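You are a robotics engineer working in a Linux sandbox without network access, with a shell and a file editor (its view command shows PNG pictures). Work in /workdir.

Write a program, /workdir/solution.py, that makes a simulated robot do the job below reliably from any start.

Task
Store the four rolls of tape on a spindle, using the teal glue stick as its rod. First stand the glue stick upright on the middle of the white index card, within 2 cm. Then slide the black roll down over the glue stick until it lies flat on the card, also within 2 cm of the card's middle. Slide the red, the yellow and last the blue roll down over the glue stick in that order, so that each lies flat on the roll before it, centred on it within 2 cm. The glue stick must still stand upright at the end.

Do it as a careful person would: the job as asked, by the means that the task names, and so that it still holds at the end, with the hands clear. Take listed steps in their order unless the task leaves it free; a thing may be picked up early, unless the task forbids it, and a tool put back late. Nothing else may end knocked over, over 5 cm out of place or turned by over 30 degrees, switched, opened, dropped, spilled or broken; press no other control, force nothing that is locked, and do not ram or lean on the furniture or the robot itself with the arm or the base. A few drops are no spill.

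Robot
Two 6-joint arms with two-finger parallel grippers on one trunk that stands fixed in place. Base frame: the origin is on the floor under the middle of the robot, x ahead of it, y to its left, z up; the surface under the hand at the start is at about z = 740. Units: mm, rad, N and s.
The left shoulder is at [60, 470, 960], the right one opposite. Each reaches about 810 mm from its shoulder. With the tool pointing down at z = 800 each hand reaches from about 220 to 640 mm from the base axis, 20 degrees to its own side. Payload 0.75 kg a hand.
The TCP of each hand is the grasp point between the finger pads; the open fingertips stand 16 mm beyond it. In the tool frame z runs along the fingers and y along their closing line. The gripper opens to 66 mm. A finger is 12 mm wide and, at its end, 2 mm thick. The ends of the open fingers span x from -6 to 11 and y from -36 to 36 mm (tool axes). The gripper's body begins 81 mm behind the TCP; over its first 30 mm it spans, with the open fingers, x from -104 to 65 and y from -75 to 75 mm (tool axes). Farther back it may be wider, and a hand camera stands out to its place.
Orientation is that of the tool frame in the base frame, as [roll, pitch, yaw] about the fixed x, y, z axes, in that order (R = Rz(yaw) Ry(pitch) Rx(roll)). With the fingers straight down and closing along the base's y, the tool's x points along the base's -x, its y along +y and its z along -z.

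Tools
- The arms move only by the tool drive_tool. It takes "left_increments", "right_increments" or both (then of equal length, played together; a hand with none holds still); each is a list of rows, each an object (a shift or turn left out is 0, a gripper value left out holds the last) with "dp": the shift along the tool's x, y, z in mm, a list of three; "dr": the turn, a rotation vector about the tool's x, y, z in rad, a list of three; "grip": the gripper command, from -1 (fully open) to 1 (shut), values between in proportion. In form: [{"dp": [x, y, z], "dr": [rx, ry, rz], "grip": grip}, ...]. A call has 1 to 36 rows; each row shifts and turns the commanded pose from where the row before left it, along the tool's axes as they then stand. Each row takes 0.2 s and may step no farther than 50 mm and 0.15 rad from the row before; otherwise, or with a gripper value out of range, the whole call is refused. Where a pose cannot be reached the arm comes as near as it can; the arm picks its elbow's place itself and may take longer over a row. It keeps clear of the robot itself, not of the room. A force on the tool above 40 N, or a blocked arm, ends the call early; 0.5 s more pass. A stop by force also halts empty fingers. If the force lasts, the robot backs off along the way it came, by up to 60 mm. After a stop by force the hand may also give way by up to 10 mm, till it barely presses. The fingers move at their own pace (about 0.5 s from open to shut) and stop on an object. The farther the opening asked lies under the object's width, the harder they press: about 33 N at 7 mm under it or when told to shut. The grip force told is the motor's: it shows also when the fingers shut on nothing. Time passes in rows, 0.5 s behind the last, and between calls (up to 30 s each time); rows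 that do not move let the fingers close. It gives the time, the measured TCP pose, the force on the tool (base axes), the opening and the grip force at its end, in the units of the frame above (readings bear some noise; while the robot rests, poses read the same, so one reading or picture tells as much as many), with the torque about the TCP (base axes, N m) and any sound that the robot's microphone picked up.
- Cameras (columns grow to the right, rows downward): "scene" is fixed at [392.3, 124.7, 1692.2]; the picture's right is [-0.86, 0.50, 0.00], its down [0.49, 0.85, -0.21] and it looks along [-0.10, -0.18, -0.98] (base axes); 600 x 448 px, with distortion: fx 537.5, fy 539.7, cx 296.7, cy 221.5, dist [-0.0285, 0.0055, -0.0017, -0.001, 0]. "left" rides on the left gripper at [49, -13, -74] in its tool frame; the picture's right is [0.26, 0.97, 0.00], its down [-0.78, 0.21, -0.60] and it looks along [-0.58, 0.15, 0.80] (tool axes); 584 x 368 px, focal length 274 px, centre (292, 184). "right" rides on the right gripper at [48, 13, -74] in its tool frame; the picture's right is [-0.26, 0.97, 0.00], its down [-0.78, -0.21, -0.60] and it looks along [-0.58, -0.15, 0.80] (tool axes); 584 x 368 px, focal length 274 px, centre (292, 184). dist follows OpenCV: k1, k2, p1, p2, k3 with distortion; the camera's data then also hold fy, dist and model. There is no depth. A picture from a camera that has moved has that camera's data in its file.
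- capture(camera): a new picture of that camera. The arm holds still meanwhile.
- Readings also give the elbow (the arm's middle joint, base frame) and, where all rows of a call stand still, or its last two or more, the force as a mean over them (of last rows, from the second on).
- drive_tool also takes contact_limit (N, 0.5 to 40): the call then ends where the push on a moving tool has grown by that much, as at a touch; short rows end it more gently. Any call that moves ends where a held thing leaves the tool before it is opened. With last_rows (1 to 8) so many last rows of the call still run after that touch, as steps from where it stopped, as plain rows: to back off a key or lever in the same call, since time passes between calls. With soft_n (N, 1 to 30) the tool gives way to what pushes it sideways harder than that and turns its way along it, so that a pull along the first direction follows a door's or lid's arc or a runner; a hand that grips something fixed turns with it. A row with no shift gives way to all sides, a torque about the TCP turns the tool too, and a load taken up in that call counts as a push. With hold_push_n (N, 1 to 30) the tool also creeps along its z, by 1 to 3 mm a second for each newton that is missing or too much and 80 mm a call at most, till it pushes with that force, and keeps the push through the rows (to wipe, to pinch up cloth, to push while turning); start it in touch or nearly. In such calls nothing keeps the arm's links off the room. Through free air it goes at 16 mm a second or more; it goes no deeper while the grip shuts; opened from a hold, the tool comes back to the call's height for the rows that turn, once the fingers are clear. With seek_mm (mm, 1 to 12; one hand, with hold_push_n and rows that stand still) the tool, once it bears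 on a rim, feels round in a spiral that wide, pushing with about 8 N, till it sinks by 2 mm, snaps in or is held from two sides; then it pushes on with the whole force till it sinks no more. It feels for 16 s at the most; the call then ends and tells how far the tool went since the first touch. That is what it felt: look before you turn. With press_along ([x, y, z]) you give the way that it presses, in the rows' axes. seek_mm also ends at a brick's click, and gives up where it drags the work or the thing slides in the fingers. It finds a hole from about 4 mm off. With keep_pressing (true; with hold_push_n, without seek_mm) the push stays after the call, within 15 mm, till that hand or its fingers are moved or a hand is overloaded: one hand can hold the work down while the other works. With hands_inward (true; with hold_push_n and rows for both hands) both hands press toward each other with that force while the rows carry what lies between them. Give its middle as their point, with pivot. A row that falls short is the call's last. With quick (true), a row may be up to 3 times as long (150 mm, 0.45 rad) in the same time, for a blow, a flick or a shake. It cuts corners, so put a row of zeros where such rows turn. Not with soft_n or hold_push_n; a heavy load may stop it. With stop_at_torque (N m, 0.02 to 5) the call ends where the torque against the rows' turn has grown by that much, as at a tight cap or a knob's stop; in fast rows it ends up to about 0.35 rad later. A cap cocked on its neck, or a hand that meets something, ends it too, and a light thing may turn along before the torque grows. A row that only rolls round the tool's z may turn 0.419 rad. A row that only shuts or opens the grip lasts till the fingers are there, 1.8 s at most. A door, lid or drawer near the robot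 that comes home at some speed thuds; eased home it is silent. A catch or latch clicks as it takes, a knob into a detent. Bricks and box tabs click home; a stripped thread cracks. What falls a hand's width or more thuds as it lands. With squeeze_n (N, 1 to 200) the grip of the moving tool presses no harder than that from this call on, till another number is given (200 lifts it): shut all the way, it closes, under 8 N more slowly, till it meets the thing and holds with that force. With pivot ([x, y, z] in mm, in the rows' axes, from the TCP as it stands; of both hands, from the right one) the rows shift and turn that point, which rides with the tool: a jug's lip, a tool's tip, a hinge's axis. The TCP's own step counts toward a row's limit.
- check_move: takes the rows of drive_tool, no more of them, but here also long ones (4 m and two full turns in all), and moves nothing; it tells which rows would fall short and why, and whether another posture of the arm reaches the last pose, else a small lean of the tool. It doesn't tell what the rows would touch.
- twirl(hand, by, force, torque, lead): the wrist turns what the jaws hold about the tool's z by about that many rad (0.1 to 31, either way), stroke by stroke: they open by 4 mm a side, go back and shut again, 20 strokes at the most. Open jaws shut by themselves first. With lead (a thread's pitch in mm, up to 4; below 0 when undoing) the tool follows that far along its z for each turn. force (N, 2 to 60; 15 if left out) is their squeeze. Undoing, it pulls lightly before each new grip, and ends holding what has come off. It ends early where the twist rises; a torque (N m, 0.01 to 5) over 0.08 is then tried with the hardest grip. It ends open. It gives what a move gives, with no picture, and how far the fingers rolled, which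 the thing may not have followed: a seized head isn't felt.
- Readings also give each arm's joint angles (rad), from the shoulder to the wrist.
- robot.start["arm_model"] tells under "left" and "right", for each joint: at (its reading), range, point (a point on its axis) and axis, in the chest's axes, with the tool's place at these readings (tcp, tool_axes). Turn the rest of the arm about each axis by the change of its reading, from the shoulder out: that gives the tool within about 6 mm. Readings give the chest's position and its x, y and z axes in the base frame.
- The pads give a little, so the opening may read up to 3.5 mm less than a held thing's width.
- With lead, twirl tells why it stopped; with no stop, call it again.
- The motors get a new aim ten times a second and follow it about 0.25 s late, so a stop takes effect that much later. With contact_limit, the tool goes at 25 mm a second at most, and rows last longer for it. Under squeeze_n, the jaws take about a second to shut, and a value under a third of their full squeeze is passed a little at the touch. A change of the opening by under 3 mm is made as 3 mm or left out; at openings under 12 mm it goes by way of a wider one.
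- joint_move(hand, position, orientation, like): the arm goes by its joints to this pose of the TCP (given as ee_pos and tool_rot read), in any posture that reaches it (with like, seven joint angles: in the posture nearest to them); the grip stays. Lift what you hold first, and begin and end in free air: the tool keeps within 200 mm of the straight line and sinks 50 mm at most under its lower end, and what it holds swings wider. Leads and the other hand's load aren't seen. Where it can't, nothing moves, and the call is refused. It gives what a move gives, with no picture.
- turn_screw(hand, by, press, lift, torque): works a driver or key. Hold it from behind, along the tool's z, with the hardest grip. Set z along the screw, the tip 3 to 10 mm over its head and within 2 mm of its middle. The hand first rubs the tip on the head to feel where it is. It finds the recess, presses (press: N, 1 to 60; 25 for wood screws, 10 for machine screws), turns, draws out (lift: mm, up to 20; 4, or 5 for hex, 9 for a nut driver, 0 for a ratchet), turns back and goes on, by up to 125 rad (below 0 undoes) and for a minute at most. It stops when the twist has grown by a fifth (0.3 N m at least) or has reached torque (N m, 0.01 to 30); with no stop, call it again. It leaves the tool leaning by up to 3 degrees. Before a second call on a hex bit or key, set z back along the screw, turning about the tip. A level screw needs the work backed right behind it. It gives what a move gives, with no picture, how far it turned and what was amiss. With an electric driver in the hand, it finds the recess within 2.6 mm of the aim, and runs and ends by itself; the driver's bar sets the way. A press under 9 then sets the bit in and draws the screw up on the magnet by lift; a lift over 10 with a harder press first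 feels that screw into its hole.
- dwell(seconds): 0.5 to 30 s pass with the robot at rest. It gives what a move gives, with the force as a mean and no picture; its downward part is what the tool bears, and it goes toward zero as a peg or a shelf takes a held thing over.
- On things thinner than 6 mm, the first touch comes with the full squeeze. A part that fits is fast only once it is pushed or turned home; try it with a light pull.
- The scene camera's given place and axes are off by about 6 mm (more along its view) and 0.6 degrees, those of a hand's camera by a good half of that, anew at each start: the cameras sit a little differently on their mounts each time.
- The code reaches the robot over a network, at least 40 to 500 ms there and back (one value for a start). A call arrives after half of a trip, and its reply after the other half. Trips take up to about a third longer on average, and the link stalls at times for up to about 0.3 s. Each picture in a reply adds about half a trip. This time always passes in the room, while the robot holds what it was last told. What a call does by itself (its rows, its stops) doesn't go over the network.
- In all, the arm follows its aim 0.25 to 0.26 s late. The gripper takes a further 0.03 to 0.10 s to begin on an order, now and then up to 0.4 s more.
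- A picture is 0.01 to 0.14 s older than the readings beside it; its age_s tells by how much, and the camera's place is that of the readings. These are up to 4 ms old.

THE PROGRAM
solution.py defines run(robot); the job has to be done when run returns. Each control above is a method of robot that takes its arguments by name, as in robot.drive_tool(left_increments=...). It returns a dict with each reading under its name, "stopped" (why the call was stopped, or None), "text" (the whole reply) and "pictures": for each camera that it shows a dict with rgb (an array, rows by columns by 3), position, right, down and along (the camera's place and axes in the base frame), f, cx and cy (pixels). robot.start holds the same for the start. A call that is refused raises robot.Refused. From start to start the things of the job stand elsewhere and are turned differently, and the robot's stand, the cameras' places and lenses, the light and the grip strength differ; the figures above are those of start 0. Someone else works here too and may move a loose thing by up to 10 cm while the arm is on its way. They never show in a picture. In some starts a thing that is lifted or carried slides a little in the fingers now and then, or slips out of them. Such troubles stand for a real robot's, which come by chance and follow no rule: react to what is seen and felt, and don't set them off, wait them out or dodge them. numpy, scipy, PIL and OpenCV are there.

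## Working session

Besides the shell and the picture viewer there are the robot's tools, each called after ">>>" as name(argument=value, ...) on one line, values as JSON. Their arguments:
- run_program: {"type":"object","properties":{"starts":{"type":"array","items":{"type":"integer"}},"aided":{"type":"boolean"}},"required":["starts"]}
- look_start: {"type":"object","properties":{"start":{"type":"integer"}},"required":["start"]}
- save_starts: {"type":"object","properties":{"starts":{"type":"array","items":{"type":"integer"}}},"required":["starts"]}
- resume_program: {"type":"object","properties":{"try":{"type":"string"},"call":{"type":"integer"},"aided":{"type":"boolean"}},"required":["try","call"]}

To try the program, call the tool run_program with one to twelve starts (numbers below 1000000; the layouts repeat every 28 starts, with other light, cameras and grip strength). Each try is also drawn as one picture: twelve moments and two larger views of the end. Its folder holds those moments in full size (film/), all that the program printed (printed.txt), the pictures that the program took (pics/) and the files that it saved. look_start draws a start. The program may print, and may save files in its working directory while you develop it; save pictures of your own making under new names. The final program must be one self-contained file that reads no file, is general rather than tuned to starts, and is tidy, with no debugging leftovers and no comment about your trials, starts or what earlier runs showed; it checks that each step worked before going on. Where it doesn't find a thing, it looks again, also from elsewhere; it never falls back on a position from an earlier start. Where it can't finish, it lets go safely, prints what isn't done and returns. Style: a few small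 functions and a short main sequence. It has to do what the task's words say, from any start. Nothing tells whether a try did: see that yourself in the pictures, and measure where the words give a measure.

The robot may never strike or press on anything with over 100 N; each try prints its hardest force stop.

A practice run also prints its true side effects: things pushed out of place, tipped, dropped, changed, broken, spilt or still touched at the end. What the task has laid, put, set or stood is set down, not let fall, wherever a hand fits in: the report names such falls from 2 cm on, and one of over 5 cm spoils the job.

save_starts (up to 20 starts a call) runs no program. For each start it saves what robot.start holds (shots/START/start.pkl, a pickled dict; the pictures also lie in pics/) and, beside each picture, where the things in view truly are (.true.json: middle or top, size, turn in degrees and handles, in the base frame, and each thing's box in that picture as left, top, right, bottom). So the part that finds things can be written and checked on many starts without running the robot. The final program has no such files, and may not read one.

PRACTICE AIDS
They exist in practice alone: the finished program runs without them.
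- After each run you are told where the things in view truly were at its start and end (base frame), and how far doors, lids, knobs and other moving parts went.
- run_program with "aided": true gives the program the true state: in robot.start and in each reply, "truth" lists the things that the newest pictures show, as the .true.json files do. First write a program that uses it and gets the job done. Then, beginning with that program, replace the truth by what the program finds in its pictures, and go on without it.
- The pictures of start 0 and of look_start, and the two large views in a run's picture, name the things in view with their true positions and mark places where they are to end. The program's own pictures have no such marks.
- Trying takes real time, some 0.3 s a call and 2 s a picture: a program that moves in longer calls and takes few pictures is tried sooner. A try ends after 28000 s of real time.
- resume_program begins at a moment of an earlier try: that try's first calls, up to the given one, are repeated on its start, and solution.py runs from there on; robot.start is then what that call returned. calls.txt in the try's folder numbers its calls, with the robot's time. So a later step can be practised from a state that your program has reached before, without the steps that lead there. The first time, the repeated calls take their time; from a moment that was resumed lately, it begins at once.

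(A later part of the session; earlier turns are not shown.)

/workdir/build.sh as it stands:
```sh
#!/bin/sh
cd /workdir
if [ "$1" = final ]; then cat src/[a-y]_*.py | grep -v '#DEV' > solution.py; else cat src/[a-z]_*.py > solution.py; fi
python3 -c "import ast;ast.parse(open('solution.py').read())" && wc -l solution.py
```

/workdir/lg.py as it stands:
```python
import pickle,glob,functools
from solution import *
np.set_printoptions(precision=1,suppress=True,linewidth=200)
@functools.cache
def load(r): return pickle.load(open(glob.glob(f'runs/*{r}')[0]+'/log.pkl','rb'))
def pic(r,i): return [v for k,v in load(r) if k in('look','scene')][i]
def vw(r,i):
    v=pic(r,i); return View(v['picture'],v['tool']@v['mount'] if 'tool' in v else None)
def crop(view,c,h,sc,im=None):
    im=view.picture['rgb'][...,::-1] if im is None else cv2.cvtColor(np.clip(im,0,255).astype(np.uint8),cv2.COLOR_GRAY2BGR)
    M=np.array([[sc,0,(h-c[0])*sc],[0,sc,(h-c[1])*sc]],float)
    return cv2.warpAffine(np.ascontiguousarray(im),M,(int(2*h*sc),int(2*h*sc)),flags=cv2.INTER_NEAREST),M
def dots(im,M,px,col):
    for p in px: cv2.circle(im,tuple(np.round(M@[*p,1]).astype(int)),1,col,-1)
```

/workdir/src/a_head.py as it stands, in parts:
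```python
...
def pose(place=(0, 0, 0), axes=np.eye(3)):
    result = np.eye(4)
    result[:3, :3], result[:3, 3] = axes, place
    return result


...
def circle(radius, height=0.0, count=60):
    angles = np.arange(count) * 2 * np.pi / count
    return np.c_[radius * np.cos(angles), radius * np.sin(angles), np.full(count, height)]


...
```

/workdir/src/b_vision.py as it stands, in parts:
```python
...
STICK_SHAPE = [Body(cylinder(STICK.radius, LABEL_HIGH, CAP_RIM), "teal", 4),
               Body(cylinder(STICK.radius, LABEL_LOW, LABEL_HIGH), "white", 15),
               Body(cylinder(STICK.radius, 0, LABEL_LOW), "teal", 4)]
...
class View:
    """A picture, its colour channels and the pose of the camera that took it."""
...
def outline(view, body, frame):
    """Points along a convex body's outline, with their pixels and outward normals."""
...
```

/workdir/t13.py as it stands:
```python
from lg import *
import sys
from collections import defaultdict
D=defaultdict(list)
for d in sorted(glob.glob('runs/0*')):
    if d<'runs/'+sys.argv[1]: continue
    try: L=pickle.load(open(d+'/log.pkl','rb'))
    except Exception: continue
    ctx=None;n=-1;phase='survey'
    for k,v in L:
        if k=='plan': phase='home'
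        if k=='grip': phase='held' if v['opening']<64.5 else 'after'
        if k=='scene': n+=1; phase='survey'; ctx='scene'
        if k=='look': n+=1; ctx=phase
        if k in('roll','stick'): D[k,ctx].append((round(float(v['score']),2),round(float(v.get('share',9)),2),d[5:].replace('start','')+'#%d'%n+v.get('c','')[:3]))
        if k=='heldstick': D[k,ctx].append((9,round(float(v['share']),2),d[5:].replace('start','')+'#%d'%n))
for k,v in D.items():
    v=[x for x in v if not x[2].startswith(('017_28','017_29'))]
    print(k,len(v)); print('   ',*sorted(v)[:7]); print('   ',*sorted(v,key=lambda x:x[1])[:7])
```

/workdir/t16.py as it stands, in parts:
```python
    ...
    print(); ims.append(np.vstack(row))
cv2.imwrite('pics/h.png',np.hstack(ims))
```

```bash
cd /workdir && ./build.sh && python3 rep.py 020; python3 t13.py 019 | cut -c1-330
```

```text
1073 solution.py
020_start34 cal 4/0.8 6/0.6 Fmax 5.4 pics 110 | glue l t11 c19 | black l t11 c56 e0.2 | red r t17 c100 e1.0 | yellow r t17 c100 e1.5 | blue l t0 c30 e0.9
020_start37 cal 6/1.0 5/0.6 Fmax 6.0 pics 89 | glue l t17 c24 slide#20 z95 [-1 0 4 -1 1] slide#21 z65 [ 1 0 -3 1 0] slide#22 z54 [ 1 0 -2 1 0] | black r t0 c20 e0.7 | red r t0 c100 e1.2 | yellow r t0 c31 e0.3 | blue r t0 c71 <235 15 (right hand): the held thing left the tool; the commande> !!c235#71 z124 the right arm was stopped on its way | blue r t0 c24 <257 10 (right hand): the held thing left the tool; the commande> !!c257#76 z73 the right arm was stopped on its way | blue r t0 c22 e0.2
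020_start43 cal 6/0.6 6/0.4 Fmax 5.3 pics 102 | glue l t11 c19 slide#21 z92 [-1 1 5 -2 1] | black r t0 c77 <94 13 (right hand): the held thing left the tool; the commande> !!c94#29 z92 the right arm was stopped on its way | black r t0 c69 !!c112#34 z66 the black roll is no longer where it was | black r t0 c25 slide#41 z162 [-2 -1 2 0 5] slide#42 z126 [ 2 1 -2 0 -5] e1.5 slide#46 z32 [0 0 2 0 0] | red r t0 c100 e1.4 | yellow r t0 c37 e0.7 | blue l t5 c81 e0.2
020_start45 cal 6/0.6 6/0.6 Fmax 4.8 pics 109 | glue l t11 c19 slide#21 z87 [ 0 0 5 -1 0] slide#22 z65 [ 0 0 2 -1 1] | black r t5 c65 e0.9 | red r t5 c77 !!c174#55 z62 the red roll is no longer where it was | red r t5 c59 e0.8 | yellow r t5 c87 slide#85 z159 [1 0 2 2 0] e0.5 | blue l t-5 c21 e0.5
('roll', 'scene') 182
    (0.87, 9.0, '019_39#16yel') (0.87, 9.0, '019_39#38yel') (0.88, 9.0, '019_39#25yel') (0.88, 9.0, '019_39#51yel') (0.88, 9.0, '019_69#16yel') (0.88, 9.0, '019_69#26yel') (0.88, 9.0, '019_69#40yel')
    (0.99, 9.0, '019_39#16blu') (0.97, 9.0, '019_39#16bla') (0.96, 9.0, '019_39#16red') (0.87, 9.0, '019_39#16yel') (0.99, 9.0, '019_39#25blu') (0.97, 9.0, '019_39#25bla') (0.95, 9.0, '019_39#25red')
('stick', 'scene') 79
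    (0.53, 0.5, '019_45#69') (0.53, 0.6, '019_45#51') (0.54, 0.47, '019_69#80') (0.54, 0.49, '019_69#67') (0.57, 0.82, '019_69#26') (0.58, 0.83, '019_69#40') (0.59, 0.89, '019_69#24')
    (0.54, 0.47, '019_69#80') (0.54, 0.49, '019_69#67') (0.53, 0.5, '019_45#69') (0.7, 0.57, '019_43#67') (0.7, 0.57, '019_43#68') (0.64, 0.57, '019_58#63') (0.71, 0.58, '019_43#63')
('stick', 'home') 48
    (0.81, 0.64, '019_69#18') (0.83, 0.72, '019_58#19') (0.84, 0.65, '020_37#18') (0.84, 0.69, '019_40#19') (0.84, 0.74, '019_43#19') (0.85, 0.62, '020_37#17') (0.85, 0.71, '019_40#18')
    (0.85, 0.62, '020_37#17') (0.81, 0.64, '019_69#18') (0.89, 0.65, '020_37#16') (0.84, 0.65, '020_37#18') (0.86, 0.67, '019_44#19') (0.84, 0.69, '019_40#19') (0.85, 0.71, '019_40#18')
('heldstick', 'held') 64
    (9, 0.41, '019_58#22') (9, 0.43, '020_37#22') (9, 0.44, '019_42#23') (9, 0.44, '019_45#22') (9, 0.44, '020_37#21') (9, 0.44, '020_45#23') (9, 0.45, '019_45#21')
    (9, 0.41, '019_58#22') (9, 0.43, '020_37#22') (9, 0.44, '019_42#23') (9, 0.44, '019_45#22') (9, 0.44, '020_37#21') (9, 0.44, '020_45#23') (9, 0.45, '019_45#21')
('roll', 'home') 211
    (0.19, 1.0, '019_40#40red') (0.22, 0.46, '020_45#55red') (0.53, 0.64, '020_43#34bla') (0.59, 1.0, '019_71#53yel') (0.6, 0.75, '019_72#26bla') (0.84, 1.0, '019_72#29bla') (0.87, 1.0, '020_34#38bla')
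    (0.22, 0.46, '020_45#55red') (0.53, 0.64, '020_43#34bla') (0.6, 0.75, '019_72#26bla') (0.94, 0.99, '019_45#78blu') (0.92, 0.99, '020_34#56red') (0.95, 1.0, '019_39#26bla') (0.93, 1.0, '019_39#27bla')
('roll', 'held') 486
    (0.15, 0.6, '019_41#36bla') (0.18, 0.67, '019_69#38bla') (0.19, 0.65, '019_43#36bla') (0.19, 0.66, '019_69#65red') (0.19, 0.66, '019_72#36bla') (0.19, 0.67, '019_71#36bla') (0.21, 0.65, '019_69#51bla')
    (0.15, 0.6, '019_41#36bla') (0.36, 0.61, '020_43#45bla') (0.41, 0.62, '019_39#34bla') (0.47, 0.62, '019_45#84blu') (0.42, 0.62, '019_69#36bla') (0.42, 0.62, '019_69#50bla') (0.24, 0.63, '019_71#35bla')
('stick', 'held') 192
    (0.79, 0.65, '020_34#59') (0.82, 0.99, '019_72#57') (0.82, 1.0, '019_72#44') (0.88, 0.76, '019_40#31') (0.89, 0.76, '019_40#30') (0.91, 0.76, '020_34#77') (0.92, 0.79, '019_72#32')
    (0.79, 0.65, '020_34#59') (0.96, 0.75, '019_70#44') (0.89, 0.76, '019_40#30') (0.88, 0.76, '019_40#31') (0.93, 0.76, '020_34#41') (0.91, 0.76, '020_34#77') (0.96, 0.78, '019_70#56')
('roll', 'after') 181
    (0.0, 0.0, '020_34#33blu') (0.0, 0.0, '020_34#51blu') (0.0, 0.0, '020_34#69blu') (0.0, 0.0, '020_34#86blu') (0.0, 0.0, '020_34#95blu') (0.0, 0.01, '020_43#87blu') (0.0, 0.01, '020_45#48yel')
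    (0.0, 0.0, '020_34#33blu') (0.0, 0.0, '020_34#51blu') (0.0, 0.0, '020_34#69blu') (0.0, 0.0, '020_34#86blu') (0.0, 0.0, '020_34#95blu') (0.0, 0.01, '020_43#87blu') (0.0, 0.01, '020_45#48yel')
('stick', 'after') 160
    (0.0, 0.0, '020_34#24') (0.0, 0.0, '020_34#25') (0.0, 0.0, '020_34#27') (0.0, 0.0, '020_34#28') (0.0, 0.0, '020_34#30') (0.0, 0.0, '020_34#31') (0.0, 0.0, '020_34#33')
    (0.0, 0.0, '020_34#24') (0.0, 0.0, '020_34#25') (0.0, 0.0, '020_34#27') (0.0, 0.0, '020_34#28') (0.0, 0.0, '020_34#30') (0.0, 0.0, '020_34#31') (0.0, 0.0, '020_34#33')
('stick', 'survey') 21
    (0.0, 0.0, '019_45#53') (0.0, 0.0, '019_45#55') (0.0, 0.0, '019_45#56') (0.0, 0.0, '019_45#71') (0.0, 0.0, '019_45#73') (0.0, 0.0, '019_45#74') (0.08, 0.26, '019_45#72')
    (0.09, 0.0, '019_45#52') (0.0, 0.0, '019_45#53') (0.0, 0.0, '019_45#55') (0.0, 0.0, '019_45#56') (0.0, 0.0, '019_45#71') (0.0, 0.0, '019_45#73') (0.0, 0.0, '019_45#74')
('roll', 'survey') 19
    (0.0, 9.0, '020_34#14blu') (0.0, 9.0, '020_34#14yel') (0.0, 9.0, '020_34#15blu') (0.0, 9.0, '020_34#16blu') (0.0, 9.0, '020_43#16blu') (0.0, 9.0, '020_45#16yel') (0.02, 0.12, '020_37#15yel')
    (0.02, 0.12, '020_37#15yel') (0.99, 1.0, '020_34#14red') (0.99, 1.0, '020_34#14bla') (0.99, 1.0, '020_34#15yel') (0.99, 1.0, '020_37#15red') (0.99, 1.0, '020_37#15blu') (0.99, 1.0, '020_37#15bla')
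```

>>> run_program(starts=[84,85,86,87,88,89,90,91,92,93,94,95])

```text
start 84: the program ran to its end; ended at 606 s after 262 calls; force stops 0; side effects: none; picture: runs/021_start84/film.png
truly, at the start (base frame, mm): glue stick middle [470.0, 100.0, 781.0], turned -90.0 degrees; index card middle [310.0, 22.0, 740.0], turned -158.0 degrees; insulating tape roll middle [460.0, -107.0, 749.0], turned 8.0 degrees; insulating tape roll middle [487.0, -255.0, 749.0], turned 8.0 degrees; insulating tape roll middle [296.0, -168.0, 749.0], turned -162.0 degrees; insulating tape roll middle [412.0, 187.0, 749.0], turned -116.0 degrees; glue stick cap middle [470.0, 100.0, 820.0], turned -90.0 degrees; kitchen scale tare button middle [578.0, -121.0, 759.0], slid to -0.0 (shut 0.0, open 2.0); large gear wheel middle [595.0, 159.0, 825.0], turned -90.0 degrees; large gear wheel middle [591.0, 205.0, 825.0], turned -90.0 degrees; large gear wheel middle [623.0, 184.0, 825.0], turned -90.0 degrees; five-hole strut middle [596.0, 275.0, 826.0], turned 10.0 degrees; kitchen scale middle [660.0, -60.0, 749.0], turned -86.0 degrees; five-hole strut middle [595.0, 291.0, 826.0], turned 7.0 degrees; five-hole strut middle [594.0, 307.0, 826.0], turned 4.0 degrees; three-hole strut middle [670.0, 286.0, 826.0], turned 103.0 degrees
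truly, at the end (base frame, mm): index card middle [310.0, 22.0, 740.0], turned -158.0 degrees; insulating tape roll middle [313.0, 21.0, 750.0], turned 23.0 degrees; insulating tape roll middle [312.0, 21.0, 769.0], turned 39.0 degrees; insulating tape roll middle [312.0, 21.0, 788.0], turned -147.0 degrees; insulating tape roll middle [312.0, 20.0, 807.0], turned -102.0 degrees; plastic bag middle [584.0, 426.0, 886.0]; large gear wheel middle [572.0, 465.0, 825.0], turned -90.0 degrees; dust cloth middle [593.0, -476.0, 741.0], its own corners [[497.0, -382.0, 741.0], [495.0, -569.0, 742.0], [682.0, -563.0, 744.0], [684.0, -376.0, 743.0]], 95% lying open; five-hole strut middle [594.0, 307.0, 826.0], turned 4.0 degrees; five-hole strut middle [595.0, 291.0, 826.0], turned 7.0 degrees; joining pin middle [675.0, 478.0, 824.0], turned 24.0 degrees; small model wheel middle [675.0, 447.0, 831.0], turned -90.0 degrees; five-hole strut middle [596.0, 275.0, 826.0], turned 10.0 degrees; three-hole strut middle [702.0, 444.0, 826.0], turned -86.0 degrees; sorting tray middle [677.0, 322.0, 840.0], turned -86.0 degrees; large gear wheel middle [591.0, 205.0, 825.0], turned -90.0 degrees
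truly, parts that move: kitchen scale tare button slides from 0 (shut) to 2 (open) mm: -0 at the start, -0 to -0 on the way, -0 at the end; computer power button slides from 0 (shut) to 2 (open) mm: -0 at the start, -0 to -0 on the way, -0 at the end
setback: the blue roll is no longer where it was

start 85: the program ran to its end; ended at 677 s after 259 calls; force stops 0; side effects: none; picture: runs/021_start85/film.png
truly, at the start (base frame, mm): glue stick middle [420.0, 50.0, 781.0], turned -90.0 degrees; index card middle [293.0, -60.0, 740.0], turned 160.0 degrees; insulating tape roll middle [438.0, -159.0, 749.0], turned 136.0 degrees; insulating tape roll middle [415.0, -336.0, 749.0], turned -20.0 degrees; insulating tape roll middle [296.0, -282.0, 749.0], turned 110.0 degrees; insulating tape roll middle [368.0, 213.0, 749.0], turned 125.0 degrees; glue stick cap middle [420.0, 50.0, 820.0], turned -90.0 degrees; dust cloth middle [543.0, -526.0, 741.0], its own corners [[447.0, -432.0, 741.0], [446.0, -619.0, 742.0], [632.0, -613.0, 744.0], [634.0, -426.0, 743.0]], 95% lying open; kitchen scale tare button middle [528.0, -171.0, 759.0], slid to -0.0 (shut 0.0, open 2.0); rubber stamp middle [740.0, -410.0, 779.0], turned -80.0 degrees; large gear wheel middle [545.0, 109.0, 825.0], turned -90.0 degrees; large gear wheel middle [541.0, 155.0, 825.0], turned -90.0 degrees; kitchen scale middle [610.0, -110.0, 749.0], turned -86.0 degrees; large gear wheel middle [573.0, 134.0, 825.0], turned -90.0 degrees; desktop computer middle [807.0, -550.0, 875.0], turned -90.0 degrees; five-hole strut middle [546.0, 225.0, 826.0], turned 10.0 degrees
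truly, at the end (base frame, mm): glue stick middle [293.0, -60.0, 781.0], turned -135.0 degrees; index card middle [293.0, -60.0, 740.0], turned 160.0 degrees; insulating tape roll middle [294.0, -58.0, 750.0], turned 154.0 degrees; insulating tape roll middle [294.0, -60.0, 769.0], turned 21.0 degrees; insulating tape roll middle [294.0, -59.0, 788.0], turned 136.0 degrees; insulating tape roll middle [294.0, -61.0, 807.0], turned 139.0 degrees; plastic bag middle [534.0, 376.0, 886.0]; large gear wheel middle [522.0, 415.0, 825.0], turned -90.0 degrees; dust cloth middle [543.0, -526.0, 741.0], its own corners [[447.0, -432.0, 741.0], [446.0, -619.0, 742.0], [632.0, -613.0, 744.0], [634.0, -426.0, 743.0]], 95% lying open; small model wheel middle [625.0, 397.0, 831.0], turned -90.0 degrees; joining pin middle [643.0, 438.0, 824.0], turned 70.0 degrees; five-hole strut middle [544.0, 257.0, 826.0], turned 4.0 degrees; five-hole strut middle [545.0, 241.0, 826.0], turned 7.0 degrees; three-hole strut middle [652.0, 394.0, 826.0], turned -86.0 degrees; five-hole strut middle [546.0, 225.0, 826.0], turned 10.0 degrees; sorting tray middle [627.0, 272.0, 840.0], turned -86.0 degrees
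truly, parts that move: kitchen scale tare button slides from 0 (shut) to 2 (open) mm: -0 at the start, -0 to -0 on the way, -0 at the end

start 86: the program ran to its end; ended at 539 s after 240 calls; force stops 0; side effects: none; picture: runs/021_start86/film.png
truly, at the start (base frame, mm): glue stick middle [420.0, 50.0, 781.0], turned -90.0 degrees; index card middle [295.0, -71.0, 740.0], turned -35.0 degrees; insulating tape roll middle [415.0, -233.0, 749.0], turned -145.0 degrees; insulating tape roll middle [439.0, -352.0, 749.0], turned 6.0 degrees; insulating tape roll middle [301.0, -253.0, 749.0], turned 168.0 degrees; insulating tape roll middle [303.0, 170.0, 749.0], turned 123.0 degrees; glue stick cap middle [420.0, 50.0, 820.0], turned -90.0 degrees; large gear wheel middle [545.0, 109.0, 825.0], turned -90.0 degrees; large gear wheel middle [541.0, 155.0, 825.0], turned -90.0 degrees; kitchen scale tare button middle [528.0, -171.0, 759.0], slid to -0.0 (shut 0.0, open 2.0); large gear wheel middle [573.0, 134.0, 825.0], turned -90.0 degrees; five-hole strut middle [546.0, 225.0, 826.0], turned 10.0 degrees; five-hole strut middle [545.0, 241.0, 826.0], turned 7.0 degrees; dust cloth middle [543.0, -526.0, 741.0], its own corners [[447.0, -432.0, 741.0], [446.0, -619.0, 742.0], [632.0, -613.0, 744.0], [634.0, -426.0, 743.0]], 95% lying open; kitchen scale middle [610.0, -110.0, 749.0], turned -86.0 degrees; three-hole strut middle [645.0, 233.0, 834.0], turned -154.0 degrees
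truly, at the end (base frame, mm): index card middle [295.0, -71.0, 740.0], turned -35.0 degrees; insulating tape roll middle [296.0, -68.0, 750.0], turned -115.0 degrees; insulating tape roll middle [295.0, -69.0, 769.0], turned 51.0 degrees; insulating tape roll middle [295.0, -69.0, 788.0], turned -177.0 degrees; insulating tape roll middle [294.0, -71.0, 807.0], turned 107.0 degrees; plastic bag middle [534.0, 376.0, 886.0]; large gear wheel middle [522.0, 415.0, 825.0], turned -90.0 degrees; dust cloth middle [543.0, -526.0, 741.0], its own corners [[447.0, -432.0, 741.0], [446.0, -619.0, 742.0], [632.0, -613.0, 744.0], [634.0, -426.0, 743.0]], 95% lying open; small model wheel middle [625.0, 397.0, 831.0], turned -90.0 degrees; five-hole strut middle [544.0, 257.0, 826.0], turned 4.0 degrees; five-hole strut middle [545.0, 241.0, 826.0], turned 7.0 degrees; three-hole strut middle [652.0, 394.0, 826.0], turned -86.0 degrees; five-hole strut middle [546.0, 225.0, 826.0], turned 10.0 degrees; sorting tray middle [627.0, 272.0, 840.0], turned -86.0 degrees; parts tub middle [627.0, 272.0, 805.0], turned -86.0 degrees; bent strut middle [642.0, 239.0, 836.0], turned 91.0 degrees
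truly, parts that move: kitchen scale tare button slides from 0 (shut) to 2 (open) mm: -0 at the start, -0 to -0 on the way, -0 at the end; computer power button slides from 0 (shut) to 2 (open) mm: -0 at the start, -0 to -0 on the way, -0 at the end

start 87: the program ran to its end; ended at 532 s after 241 calls; force stops 0; side effects: none; picture: runs/021_start87/film.png
truly, at the start (base frame, mm): glue stick middle [370.0, 50.0, 781.0], turned -90.0 degrees; index card middle [254.0, -98.0, 740.0], turned -77.0 degrees; insulating tape roll middle [355.0, -141.0, 749.0], turned 134.0 degrees; insulating tape roll middle [338.0, -281.0, 749.0], turned 163.0 degrees; insulating tape roll middle [242.0, -222.0, 749.0], turned 156.0 degrees; insulating tape roll middle [302.0, 209.0, 749.0], turned 15.0 degrees; glue stick cap middle [370.0, 50.0, 820.0], turned -90.0 degrees; large gear wheel middle [495.0, 109.0, 825.0], turned -90.0 degrees; large gear wheel middle [491.0, 155.0, 825.0], turned -90.0 degrees; large gear wheel middle [523.0, 134.0, 825.0], turned -90.0 degrees; five-hole strut middle [496.0, 225.0, 826.0], turned 10.0 degrees; kitchen scale tare button middle [478.0, -171.0, 759.0], slid to -0.0 (shut 0.0, open 2.0); square axle middle [629.0, 122.0, 831.0], turned 47.0 degrees; bent strut middle [628.0, 120.0, 826.0], turned 125.0 degrees; bent strut middle [631.0, 162.0, 834.0], turned -44.0 degrees; three-hole strut middle [595.0, 233.0, 834.0], turned -154.0 degrees
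truly, at the end (base frame, mm): index card middle [254.0, -98.0, 740.0], turned -77.0 degrees; insulating tape roll middle [257.0, -93.0, 750.0], turned 165.0 degrees; insulating tape roll middle [256.0, -94.0, 769.0], turned 177.0 degrees; insulating tape roll middle [257.0, -95.0, 788.0], turned -174.0 degrees; insulating tape roll middle [256.0, -95.0, 807.0], turned 16.0 degrees; plastic bag middle [484.0, 376.0, 886.0]; large gear wheel middle [472.0, 415.0, 825.0], turned -90.0 degrees; computer power button middle [599.0, -550.0, 970.0], slid to -0.0 (shut 0.0, open 2.0); dust cloth middle [493.0, -526.0, 741.0], its own corners [[397.0, -432.0, 741.0], [395.0, -619.0, 742.0], [582.0, -613.0, 744.0], [584.0, -426.0, 743.0]], 95% lying open; small model wheel middle [575.0, 397.0, 831.0], turned -90.0 degrees; five-hole strut middle [494.0, 257.0, 826.0], turned 4.0 degrees; three-hole strut middle [602.0, 394.0, 826.0], turned -86.0 degrees; five-hole strut middle [495.0, 241.0, 826.0], turned 7.0 degrees; five-hole strut middle [496.0, 225.0, 826.0], turned 10.0 degrees; sorting tray middle [577.0, 272.0, 840.0], turned -86.0 degrees; three-hole strut middle [638.0, 421.0, 826.0], turned -8.0 degrees
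truly, parts that move: kitchen scale tare button slides from 0 (shut) to 2 (open) mm: -0 at the start, -0 to -0 on the way, -0 at the end; computer power button slides from 0 (shut) to 2 (open) mm: -0 at the start, -0 to -0 on the way, -0 at the end
setback: the red roll is no longer where it was

start 88: the program ran to its end; ended at 535 s after 241 calls; force stops 0; side effects: none; picture: runs/021_start88/film.png
truly, at the start (base frame, mm): glue stick middle [470.0, 100.0, 781.0], turned -90.0 degrees; index card middle [338.0, 53.0, 740.0], turned -65.0 degrees; insulating tape roll middle [483.0, -84.0, 749.0], turned 65.0 degrees; insulating tape roll middle [551.0, -309.0, 749.0], turned 116.0 degrees; insulating tape roll middle [404.0, -176.0, 749.0], turned -76.0 degrees; insulating tape roll middle [450.0, 173.0, 749.0], turned 158.0 degrees; glue stick cap middle [470.0, 100.0, 820.0], turned -90.0 degrees; large gear wheel middle [595.0, 159.0, 825.0], turned -90.0 degrees; large gear wheel middle [591.0, 205.0, 825.0], turned -90.0 degrees; large gear wheel middle [623.0, 184.0, 825.0], turned -90.0 degrees; five-hole strut middle [596.0, 275.0, 826.0], turned 10.0 degrees; five-hole strut middle [595.0, 291.0, 826.0], turned 7.0 degrees; five-hole strut middle [594.0, 307.0, 826.0], turned 4.0 degrees; kitchen scale tare button middle [578.0, -121.0, 759.0], slid to -0.0 (shut 0.0, open 2.0); plastic bag middle [584.0, 426.0, 886.0]; bent strut middle [692.0, 289.0, 836.0], turned 91.0 degrees
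truly, at the end (base frame, mm): index card middle [338.0, 53.0, 740.0], turned -65.0 degrees; insulating tape roll middle [340.0, 52.0, 750.0], turned 80.0 degrees; insulating tape roll middle [339.0, 51.0, 769.0], turned 165.0 degrees; insulating tape roll middle [339.0, 51.0, 788.0], turned -61.0 degrees; insulating tape roll middle [339.0, 51.0, 807.0], turned -97.0 degrees; plastic bag middle [584.0, 426.0, 886.0]; five-hole strut middle [594.0, 307.0, 826.0], turned 4.0 degrees; dust cloth middle [593.0, -476.0, 741.0], its own corners [[497.0, -382.0, 741.0], [495.0, -569.0, 742.0], [682.0, -563.0, 744.0], [684.0, -376.0, 743.0]], 95% lying open; five-hole strut middle [595.0, 291.0, 826.0], turned 7.0 degrees; five-hole strut middle [596.0, 275.0, 826.0], turned 10.0 degrees; sorting tray middle [677.0, 322.0, 840.0], turned -86.0 degrees; large gear wheel middle [591.0, 205.0, 825.0], turned -90.0 degrees
truly, parts that move: kitchen scale tare button slides from 0 (shut) to 2 (open) mm: -0 at the start, -0 to -0 on the way, -0 at the end; computer power button slides from 0 (shut) to 2 (open) mm: -0 at the start, -0 to -0 on the way, -0 at the end

start 89: the program ran to its end; ended at 555 s after 229 calls; force stops 0; side effects: none; picture: runs/021_start89/film.png
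truly, at the start (base frame, mm): glue stick middle [470.0, 150.0, 781.0], turned -90.0 degrees; index card middle [302.0, 17.0, 740.0], turned 15.0 degrees; insulating tape roll middle [484.0, -8.0, 749.0], turned -158.0 degrees; insulating tape roll middle [495.0, -158.0, 749.0], turned 86.0 degrees; insulating tape roll middle [382.0, -100.0, 749.0], turned 27.0 degrees; insulating tape roll middle [401.0, 250.0, 749.0], turned -1.0 degrees; glue stick cap middle [470.0, 150.0, 820.0], turned -90.0 degrees; large gear wheel middle [595.0, 209.0, 825.0], turned -90.0 degrees; large gear wheel middle [591.0, 255.0, 825.0], turned -90.0 degrees; large gear wheel middle [623.0, 234.0, 825.0], turned -90.0 degrees; five-hole strut middle [596.0, 325.0, 826.0], turned 10.0 degrees; five-hole strut middle [595.0, 341.0, 826.0], turned 7.0 degrees; five-hole strut middle [594.0, 357.0, 826.0], turned 4.0 degrees; kitchen scale tare button middle [578.0, -71.0, 759.0], slid to -0.0 (shut 0.0, open 2.0); plastic bag middle [584.0, 476.0, 886.0]; bent strut middle [692.0, 339.0, 836.0], turned 91.0 degrees
truly, at the end (base frame, mm): index card middle [302.0, 17.0, 740.0], turned 15.0 degrees; insulating tape roll middle [303.0, 20.0, 750.0], turned -143.0 degrees; insulating tape roll middle [305.0, 19.0, 769.0], turned 101.0 degrees; insulating tape roll middle [304.0, 19.0, 788.0], turned 43.0 degrees; insulating tape roll middle [303.0, 18.0, 807.0], turned -1.0 degrees; plastic bag middle [584.0, 476.0, 886.0]; five-hole strut middle [594.0, 357.0, 826.0], turned 4.0 degrees; five-hole strut middle [595.0, 341.0, 826.0], turned 7.0 degrees; five-hole strut middle [596.0, 325.0, 826.0], turned 10.0 degrees; dust cloth middle [593.0, -426.0, 741.0], its own corners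 [[497.0, -332.0, 741.0], [496.0, -519.0, 742.0], [682.0, -513.0, 744.0], [684.0, -326.0, 743.0]], 95% lying open; large gear wheel middle [591.0, 255.0, 825.0], turned -90.0 degrees; sorting tray middle [677.0, 372.0, 840.0], turned -86.0 degrees; large gear wheel middle [595.0, 209.0, 825.0], turned -90.0 degrees; parts tub middle [677.0, 372.0, 805.0], turned -86.0 degrees; large gear wheel middle [623.0, 234.0, 825.0], turned -90.0 degrees
truly, parts that move: kitchen scale tare button slides from 0 (shut) to 2 (open) mm: -0 at the start, -0 to -0 on the way, -0 at the end; computer power button slides from 0 (shut) to 2 (open) mm: -0 at the start, -0 to -0 on the way, -0 at the end

start 90: the program ran to its end; ended at 618 s after 228 calls; force stops 0; side effects: none; picture: runs/021_start90/film.png
truly, at the start (base frame, mm): glue stick middle [420.0, 150.0, 781.0], turned -90.0 degrees; index card middle [322.0, 97.0, 740.0], turned 20.0 degrees; insulating tape roll middle [363.0, -50.0, 749.0], turned -24.0 degrees; insulating tape roll middle [533.0, -205.0, 749.0], turned 153.0 degrees; insulating tape roll middle [239.0, -149.0, 749.0], turned 38.0 degrees; insulating tape roll middle [347.0, 212.0, 749.0], turned -156.0 degrees; glue stick cap middle [420.0, 150.0, 820.0], turned -90.0 degrees; large gear wheel middle [541.0, 255.0, 825.0], turned -90.0 degrees; large gear wheel middle [545.0, 209.0, 825.0], turned -90.0 degrees; five-hole strut middle [546.0, 325.0, 826.0], turned 10.0 degrees; large gear wheel middle [573.0, 234.0, 825.0], turned -90.0 degrees; five-hole strut middle [545.0, 341.0, 826.0], turned 7.0 degrees; five-hole strut middle [544.0, 357.0, 826.0], turned 4.0 degrees; kitchen scale tare button middle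 [528.0, -71.0, 759.0], slid to -0.0 (shut 0.0, open 2.0); plastic bag middle [534.0, 476.0, 886.0]; square axle middle [626.0, 349.0, 828.0], turned 121.0 degrees
truly, at the end (base frame, mm): index card middle [322.0, 97.0, 740.0], turned 20.0 degrees; insulating tape roll middle [323.0, 94.0, 750.0], turned -23.0 degrees; insulating tape roll middle [322.0, 94.0, 769.0], turned -177.0 degrees; insulating tape roll middle [322.0, 95.0, 788.0], turned -22.0 degrees; insulating tape roll middle [323.0, 94.0, 807.0], turned -171.0 degrees; plastic bag middle [534.0, 476.0, 886.0]; large gear wheel middle [522.0, 515.0, 825.0], turned -90.0 degrees; five-hole strut middle [544.0, 357.0, 826.0], turned 4.0 degrees; five-hole strut middle [545.0, 341.0, 826.0], turned 7.0 degrees; computer power button middle [649.0, -450.0, 970.0], slid to -0.0 (shut 0.0, open 2.0); five-hole strut middle [546.0, 325.0, 826.0], turned 10.0 degrees; small model wheel middle [625.0, 497.0, 831.0], turned -90.0 degrees; dust cloth middle [543.0, -426.0, 741.0], its own corners [[447.0, -332.0, 741.0], [445.0, -519.0, 742.0], [632.0, -513.0, 744.0], [634.0, -326.0, 743.0]], 95% lying open; sorting tray middle [627.0, 372.0, 840.0], turned -86.0 degrees; large gear wheel middle [541.0, 255.0, 825.0], turned -90.0 degrees; three-hole strut middle [652.0, 494.0, 826.0], turned -86.0 degrees
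truly, parts that move: kitchen scale tare button slides from 0 (shut) to 2 (open) mm: -0 at the start, -0 to -0 on the way, -0 at the end; computer power button slides from 0 (shut) to 2 (open) mm: -0 at the start, -0 to -0 on the way, -0 at the end

start 91: the program ran to its end; ended at 558 s after 244 calls; force stops 0; side effects: none; picture: runs/021_start91/film.png
truly, at the start (base frame, mm): glue stick middle [420.0, 150.0, 781.0], turned -90.0 degrees; index card middle [296.0, 72.0, 740.0], turned 91.0 degrees; insulating tape roll middle [442.0, -31.0, 749.0], turned -94.0 degrees; insulating tape roll middle [404.0, -249.0, 749.0], turned -46.0 degrees; insulating tape roll middle [285.0, -65.0, 749.0], turned 138.0 degrees; insulating tape roll middle [279.0, 237.0, 749.0], turned -169.0 degrees; large gear wheel middle [541.0, 255.0, 825.0], turned -90.0 degrees; large gear wheel middle [545.0, 209.0, 825.0], turned -90.0 degrees; five-hole strut middle [546.0, 325.0, 826.0], turned 10.0 degrees; glue stick cap middle [420.0, 150.0, 820.0], turned -90.0 degrees; five-hole strut middle [545.0, 341.0, 826.0], turned 7.0 degrees; large gear wheel middle [573.0, 234.0, 825.0], turned -90.0 degrees; five-hole strut middle [544.0, 357.0, 826.0], turned 4.0 degrees; plastic bag middle [534.0, 476.0, 886.0]; sorting tray middle [627.0, 372.0, 840.0], turned -86.0 degrees; bent strut middle [642.0, 339.0, 836.0], turned 91.0 degrees
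truly, at the end (base frame, mm): index card middle [296.0, 72.0, 740.0], turned 91.0 degrees; insulating tape roll middle [295.0, 74.0, 750.0], turned -64.0 degrees; insulating tape roll middle [295.0, 74.0, 769.0], turned -4.0 degrees; insulating tape roll middle [295.0, 72.0, 788.0], turned 161.0 degrees; insulating tape roll middle [295.0, 74.0, 807.0], turned 172.0 degrees; computer power button middle [649.0, -450.0, 970.0], slid to -0.0 (shut 0.0, open 2.0); dust cloth middle [543.0, -426.0, 741.0], its own corners [[447.0, -332.0, 741.0], [446.0, -519.0, 742.0], [632.0, -513.0, 744.0], [634.0, -326.0, 743.0]], 95% lying open; sorting tray middle [627.0, 372.0, 840.0], turned -86.0 degrees; parts tub middle [627.0, 372.0, 805.0], turned -86.0 degrees; large gear wheel middle [573.0, 234.0, 825.0], turned -90.0 degrees
truly, parts that move: kitchen scale tare button slides from 0 (shut) to 2 (open) mm: -0 at the start, -0 to -0 on the way, -0 at the end; computer power button slides from 0 (shut) to 2 (open) mm: -0 at the start, -0 to -0 on the way, -0 at the end
setback: the red roll is no longer where it was

start 92: the program ran to its end; ended at 608 s after 267 calls; force stops 0; side effects: none; picture: runs/021_start92/film.png
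truly, at the start (base frame, mm): glue stick middle [420.0, 100.0, 781.0], turned -90.0 degrees; index card middle [310.0, 50.0, 740.0], turned 0.0 degrees; insulating tape roll middle [422.0, -113.0, 749.0], turned -50.0 degrees; insulating tape roll middle [508.0, -303.0, 749.0], turned -36.0 degrees; insulating tape roll middle [251.0, -227.0, 749.0], turned -37.0 degrees; insulating tape roll middle [391.0, 169.0, 749.0], turned -36.0 degrees; glue stick cap middle [420.0, 100.0, 820.0], turned -90.0 degrees; large gear wheel middle [545.0, 159.0, 825.0], turned -90.0 degrees; large gear wheel middle [541.0, 205.0, 825.0], turned -90.0 degrees; large gear wheel middle [573.0, 184.0, 825.0], turned -90.0 degrees; five-hole strut middle [546.0, 275.0, 826.0], turned 10.0 degrees; five-hole strut middle [545.0, 291.0, 826.0], turned 7.0 degrees; kitchen scale tare button middle [528.0, -121.0, 759.0], slid to -0.0 (shut 0.0, open 2.0); five-hole strut middle [544.0, 307.0, 826.0], turned 4.0 degrees; three-hole strut middle [620.0, 286.0, 826.0], turned 103.0 degrees; square axle middle [679.0, 172.0, 831.0], turned 47.0 degrees
truly, at the end (base frame, mm): index card middle [310.0, 50.0, 740.0], turned 0.0 degrees; insulating tape roll middle [311.0, 50.0, 750.0], turned -35.0 degrees; insulating tape roll middle [310.0, 48.0, 769.0], turned 13.0 degrees; insulating tape roll middle [311.0, 48.0, 788.0], turned -22.0 degrees; insulating tape roll middle [311.0, 47.0, 807.0], turned 78.0 degrees; plastic bag middle [534.0, 426.0, 886.0]; large gear wheel middle [522.0, 465.0, 825.0], turned -90.0 degrees; five-hole strut middle [544.0, 307.0, 826.0], turned 4.0 degrees; dust cloth middle [543.0, -476.0, 741.0], its own corners [[447.0, -382.0, 741.0], [445.0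, -569.0, 742.0], [632.0, -563.0, 744.0], [634.0, -376.0, 743.0]], 95% lying open; small model wheel middle [625.0, 447.0, 831.0], turned -90.0 degrees; five-hole strut middle [545.0, 291.0, 826.0], turned 7.0 degrees; five-hole strut middle [546.0, 275.0, 826.0], turned 10.0 degrees; sorting tray middle [627.0, 322.0, 840.0], turned -86.0 degrees; square axle middle [626.0, 299.0, 828.0], turned 121.0 degrees; parts tub middle [627.0, 322.0, 805.0], turned -86.0 degrees; three-hole strut middle [620.0, 286.0, 826.0], turned 103.0 degrees
truly, parts that move: kitchen scale tare button slides from 0 (shut) to 2 (open) mm: -0 at the start, -0 to -0 on the way, -0 at the end
setback: the blue roll is no longer where it was

start 93: the program ran to its end; ended at 570 s after 258 calls; force stops 0; side effects: none; picture: runs/021_start93/film.png
truly, at the start (base frame, mm): glue stick middle [420.0, 100.0, 781.0], turned -90.0 degrees; index card middle [399.0, -32.0, 740.0], turned 12.0 degrees; insulating tape roll middle [399.0, -133.0, 749.0], turned 78.0 degrees; insulating tape roll middle [484.0, -268.0, 749.0], turned 52.0 degrees; insulating tape roll middle [311.0, -164.0, 749.0], turned -81.0 degrees; insulating tape roll middle [257.0, 42.0, 749.0], turned -24.0 degrees; glue stick cap middle [420.0, 100.0, 820.0], turned -90.0 degrees; large gear wheel middle [545.0, 159.0, 825.0], turned -90.0 degrees; large gear wheel middle [541.0, 205.0, 825.0], turned -90.0 degrees; large gear wheel middle [573.0, 184.0, 825.0], turned -90.0 degrees; kitchen scale tare button middle [528.0, -121.0, 759.0], slid to -0.0 (shut 0.0, open 2.0); five-hole strut middle [546.0, 275.0, 826.0], turned 10.0 degrees; five-hole strut middle [545.0, 291.0, 826.0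], turned 7.0 degrees; five-hole strut middle [544.0, 307.0, 826.0], turned 4.0 degrees; kitchen scale middle [610.0, -60.0, 749.0], turned -86.0 degrees; bent strut middle [642.0, 289.0, 836.0], turned 91.0 degrees
truly, at the end (base frame, mm): glue stick middle [401.0, -34.0, 781.0], turned -136.0 degrees; index card middle [399.0, -32.0, 740.0], turned 12.0 degrees; insulating tape roll middle [401.0, -32.0, 750.0], turned 120.0 degrees; insulating tape roll middle [401.0, -34.0, 769.0], turned 67.0 degrees; insulating tape roll middle [402.0, -33.0, 788.0], turned -81.0 degrees; insulating tape roll middle [401.0, -33.0, 807.0], turned -60.0 degrees; computer power button middle [649.0, -500.0, 970.0], slid to -0.0 (shut 0.0, open 2.0); dust cloth middle [543.0, -476.0, 741.0], its own corners [[447.0, -382.0, 741.0], [445.0, -569.0, 742.0], [632.0, -563.0, 744.0], [634.0, -376.0, 743.0]], 95% lying open; sorting tray middle [627.0, 322.0, 840.0], turned -86.0 degrees; large gear wheel middle [541.0, 205.0, 825.0], turned -90.0 degrees; parts tub middle [627.0, 322.0, 805.0], turned -86.0 degrees; large gear wheel middle [573.0, 184.0, 825.0], turned -90.0 degrees; large gear wheel middle [545.0, 159.0, 825.0], turned -90.0 degrees
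truly, parts that move: kitchen scale tare button slides from 0 (shut) to 2 (open) mm: -0 at the start, -0 to -0 on the way, -0 at the end; computer power button slides from 0 (shut) to 2 (open) mm: -0 at the start, -0 to -0 on the way, -0 at the end
setback: the right arm was stopped on its way

start 94: the program ran to its end; ended at 608 s after 242 calls; force stops 0; side effects: none; picture: runs/021_start94/film.png
truly, at the start (base frame, mm): glue stick middle [420.0, 50.0, 781.0], turned -90.0 degrees; index card middle [406.0, -42.0, 740.0], turned -180.0 degrees; insulating tape roll middle [434.0, -142.0, 749.0], turned 98.0 degrees; insulating tape roll middle [337.0, -381.0, 749.0], turned -135.0 degrees; insulating tape roll middle [256.0, -177.0, 749.0], turned -29.0 degrees; insulating tape roll middle [290.0, 49.0, 749.0], turned 85.0 degrees; glue stick cap middle [420.0, 50.0, 820.0], turned -90.0 degrees; large gear wheel middle [545.0, 109.0, 825.0], turned -90.0 degrees; large gear wheel middle [541.0, 155.0, 825.0], turned -90.0 degrees; large gear wheel middle [573.0, 134.0, 825.0], turned -90.0 degrees; five-hole strut middle [546.0, 225.0, 826.0], turned 10.0 degrees; bent strut middle [642.0, 239.0, 836.0], turned 91.0 degrees; sorting tray middle [627.0, 272.0, 840.0], turned -86.0 degrees; kitchen scale tare button middle [528.0, -171.0, 759.0], slid to -0.0 (shut 0.0, open 2.0); bent strut middle [680.0, 221.0, 837.0], turned -75.0 degrees; parts tub middle [627.0, 272.0, 805.0], turned -86.0 degrees
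truly, at the end (base frame, mm): glue stick middle [406.0, -42.0, 781.0], turned -135.0 degrees; index card middle [406.0, -42.0, 740.0], turned -180.0 degrees; insulating tape roll middle [406.0, -41.0, 750.0], turned 131.0 degrees; insulating tape roll middle [406.0, -42.0, 769.0], turned -59.0 degrees; insulating tape roll middle [406.0, -40.0, 788.0], turned 15.0 degrees; insulating tape roll middle [406.0, -41.0, 807.0], turned 115.0 degrees; computer power button middle [649.0, -550.0, 970.0], slid to -0.0 (shut 0.0, open 2.0); dust cloth middle [543.0, -526.0, 741.0], its own corners [[447.0, -432.0, 741.0], [446.0, -619.0, 742.0], [632.0, -613.0, 744.0], [634.0, -426.0, 743.0]], 95% lying open; sorting tray middle [627.0, 272.0, 840.0], turned -86.0 degrees; parts tub middle [627.0, 272.0, 805.0], turned -86.0 degrees
truly, parts that move: kitchen scale tare button slides from 0 (shut) to 2 (open) mm: -0 at the start, -0 to -0 on the way, -0 at the end; computer power button slides from 0 (shut) to 2 (open) mm: -0 at the start, -0 to -0 on the way, -0 at the end

start 95: the program ran to its end; ended at 593 s after 277 calls; force stops 0; side effects: none; picture: runs/021_start95/film.png
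truly, at the start (base frame, mm): glue stick middle [420.0, 150.0, 781.0], turned -90.0 degrees; index card middle [266.0, 29.0, 740.0], turned 25.0 degrees; insulating tape roll middle [419.0, -70.0, 749.0], turned 162.0 degrees; insulating tape roll middle [379.0, -187.0, 749.0], turned 4.0 degrees; insulating tape roll middle [311.0, -99.0, 749.0], turned -124.0 degrees; insulating tape roll middle [235.0, 163.0, 749.0], turned 37.0 degrees; glue stick cap middle [420.0, 150.0, 820.0], turned -90.0 degrees; large gear wheel middle [541.0, 255.0, 825.0], turned -90.0 degrees; large gear wheel middle [545.0, 209.0, 825.0], turned -90.0 degrees; five-hole strut middle [546.0, 325.0, 826.0], turned 10.0 degrees; large gear wheel middle [573.0, 234.0, 825.0], turned -90.0 degrees; five-hole strut middle [545.0, 341.0, 826.0], turned 7.0 degrees; five-hole strut middle [544.0, 357.0, 826.0], turned 4.0 degrees; bent strut middle [642.0, 339.0, 836.0], turned 91.0 degrees; kitchen scale tare button middle [528.0, -71.0, 759.0], slid to -0.0 (shut 0.0, open 2.0); sorting tray middle [627.0, 372.0, 840.0], turned -86.0 degrees
truly, at the end (base frame, mm): index card middle [266.0, 29.0, 740.0], turned 25.0 degrees; insulating tape roll middle [268.0, 32.0, 750.0], turned 178.0 degrees; insulating tape roll middle [268.0, 31.0, 769.0], turned 15.0 degrees; insulating tape roll middle [266.0, 29.0, 788.0], turned -118.0 degrees; insulating tape roll middle [267.0, 29.0, 807.0], turned 142.0 degrees; computer power button middle [649.0, -450.0, 970.0], slid to -0.0 (shut 0.0, open 2.0); dust cloth middle [543.0, -426.0, 741.0], its own corners [[447.0, -332.0, 741.0], [445.0, -519.0, 742.0], [632.0, -513.0, 744.0], [634.0, -326.0, 743.0]], 95% lying open; sorting tray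 middle [627.0, 372.0, 840.0], turned -86.0 degrees; parts tub middle [627.0, 372.0, 805.0], turned -86.0 degrees; large gear wheel middle [545.0, 209.0, 825.0], turned -90.0 degrees
truly, parts that move: kitchen scale tare button slides from 0 (shut) to 2 (open) mm: -0 at the start, -0 to -0 on the way, -0 at the end; computer power button slides from 0 (shut) to 2 (open) mm: -0 at the start, -0 to -0 on the way, -0 at the end
setback: the right arm was stopped on its way
```

```bash
cd /workdir && python3 rep.py 021
```

```text
021_start84 cal 6/0.5 6/0.5 Fmax 4.8 pics 78 | glue l t11 c19 slide#22 z63 [-1 0 5 -2 2] | black r t0 c56 e0.3 slide#36 z25 [-1 0 0 3 0] | red r t0 c100 e1.0 | yellow r t0 c72 e0.1 | blue l t0 c23 !!c219#65 z66 the blue roll is no longer where it was | blue l t0 c32 e0.6
021_start85 cal 6/0.5 6/0.6 Fmax 7.3 pics 79 | glue l t11 c19 slide#21 z97 [-1 0 2 0 0] | black r t0 c81 e1.2 slide#38 z27 [-2 0 -1 5 0] | red r t0 c53 e0.8 | yellow r t0 c100 slide#59 z157 [ 0 0 6 -1 0] e0.4 | blue l t5 c24 e0.4
021_start86 cal 6/0.6 6/0.9 Fmax 6.0 pics 75 | glue l t11 c19 slide#21 z94 [-1 1 5 -1 1] | black r t0 c42 e1.1 | red r t0 c79 e0.8 | yellow r t0 c79 e0.3 | blue l t11 c70 e0.8
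021_start87 cal 6/0.6 5/0.6 Fmax 6.3 pics 77 | glue r t11 c19 | black r t0 c29 e0.8 | red r t0 c40 !!c125#39 z66 the red roll is no longer where it was | red r t0 c49 e1.3 | yellow r t0 c41 e1.3 | blue l t11 c42 e1.4
021_start88 cal 6/0.8 6/0.6 Fmax 5.0 pics 75 | glue l t25 c23 | black r t11 c51 e1.1 | red r t11 c84 slide#43 z164 [1 0 4 1 0] e1.3 | yellow r t11 c100 e0.6 | blue l t-11 c21 e0.7
021_start89 cal 6/0.7 6/1.2 Fmax 7.2 pics 75 | glue l t11 c19 | black r t17 c43 e1.7 | red r t0 c50 e1.1 | yellow r t0 c49 e1.5 | blue l t0 c29 e1.3
021_start90 cal 4/0.9 6/0.6 Fmax 6.5 pics 73 | glue l t11 c19 | black l t11 c58 e1.1 | red r t17 c100 e1.3 | yellow r t17 c100 e0.0 | blue l t0 c21 e0.3
021_start91 cal 6/0.6 6/0.7 Fmax 4.7 pics 78 | glue l t-11 c22 | black r t11 c57 e0.6 | red r t11 c100 !!c122#40 z64 the red roll is no longer where it was | red r t11 c51 e0.8 | yellow l t5 c54 e0.2 | blue l t0 c50 e0.3
021_start92 cal 6/0.6 6/0.5 Fmax 4.0 pics 78 | glue l t11 c16 | black r t5 c93 e1.1 | red r t5 c100 e0.9 | yellow r t5 c100 e1.1 | blue l t-5 c22 !!c223#65 z65 the blue roll is no longer where it was | blue l t0 c20 e1.4
021_start93 cal 6/0.6 5/0.7 Fmax 4.8 pics 79 | glue l t17 c24 slide#20 z93 [0 0 2 0 1] | black r t0 c21 <88 12 (right hand): the held thing left the tool; the commande> !!c88#28 z87 the right arm was stopped on its way | black r t0 c19 slide#34 z162 [0 0 7 1 0] e0.3 slide#40 z30 [-1 -1 -1 4 2] | red r t0 c99 e1.2 | yellow r t0 c33 e0.7 | blue r t0 c72 slide#73 z160 [0 0 3 0 0] e0.6
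021_start94 cal 6/1.1 5/0.7 Fmax 5.0 pics 74 | glue l t17 c24 slide#20 z96 [0 0 3 0 1] | black r t0 c26 1sight e1.0 | red r t0 c100 slide#42 z156 [ 0 0 11 0 1] 1sight e2.0 | yellow r t0 c64 1sight e1.1 | blue r t5 c57 e1.8
021_start95 cal 6/0.6 6/0.5 Fmax 6.3 pics 80 | glue l t11 c19 | black r t0 c55 e0.8 | red r t0 c40 slide#45 z120 [0 0 4 0 0] slide#46 z99 [0 0 4 0 0] e0.4 | yellow r t0 c53 <179 heard: thud> !!c179#55 z152 the right arm was stopped on its way | yellow r t0 c61 e1.3 | blue l t0 c49 e0.3
```

```bash
cd /workdir && cat > t19.py <<'E'
from lg import *
import sys
ims=[]
for r in sys.argv[1:]:
    L=load(r); n=-1; row=[]
    for i,(k,v) in enumerate(L):
        if k in('look','scene'): n+=1; p=v
        if k=='heldstick':
            h=L[i+1][1]; a=np.radians(h['axis']); ax=np.r_[a,-np.sqrt(1-a@a)]
            x=np.cross(Y,ax); x/=norm(x); H=pose(h['at'],np.c_[x,np.cross(ax,x),ax])
            view=View(p['picture'],p['mount']); im=np.clip(p['picture']['rgb'][...,::-1]*1.5,0,255).astype(np.uint8).copy()
            for b in STICK_SHAPE:
                for q in outline(view,b.corners,H)[1]: cv2.circle(im,tuple(np.round(q).astype(int)),1,(0,0,255),-1)
            im=im[:,170:420].copy(); cv2.putText(im,'%s z%.1f T%.1f'%(r[-2:],h['at'][2],p['tool'][2,3]),(3,14),0,.5,(0,255,0),1); row.append(im)
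    ims.append(np.hstack(row[:4]))
cv2.imwrite('pics/h.png',np.vstack(ims))
E
python3 t19.py 021_start86 021_start84
```

```text
(no output)
```

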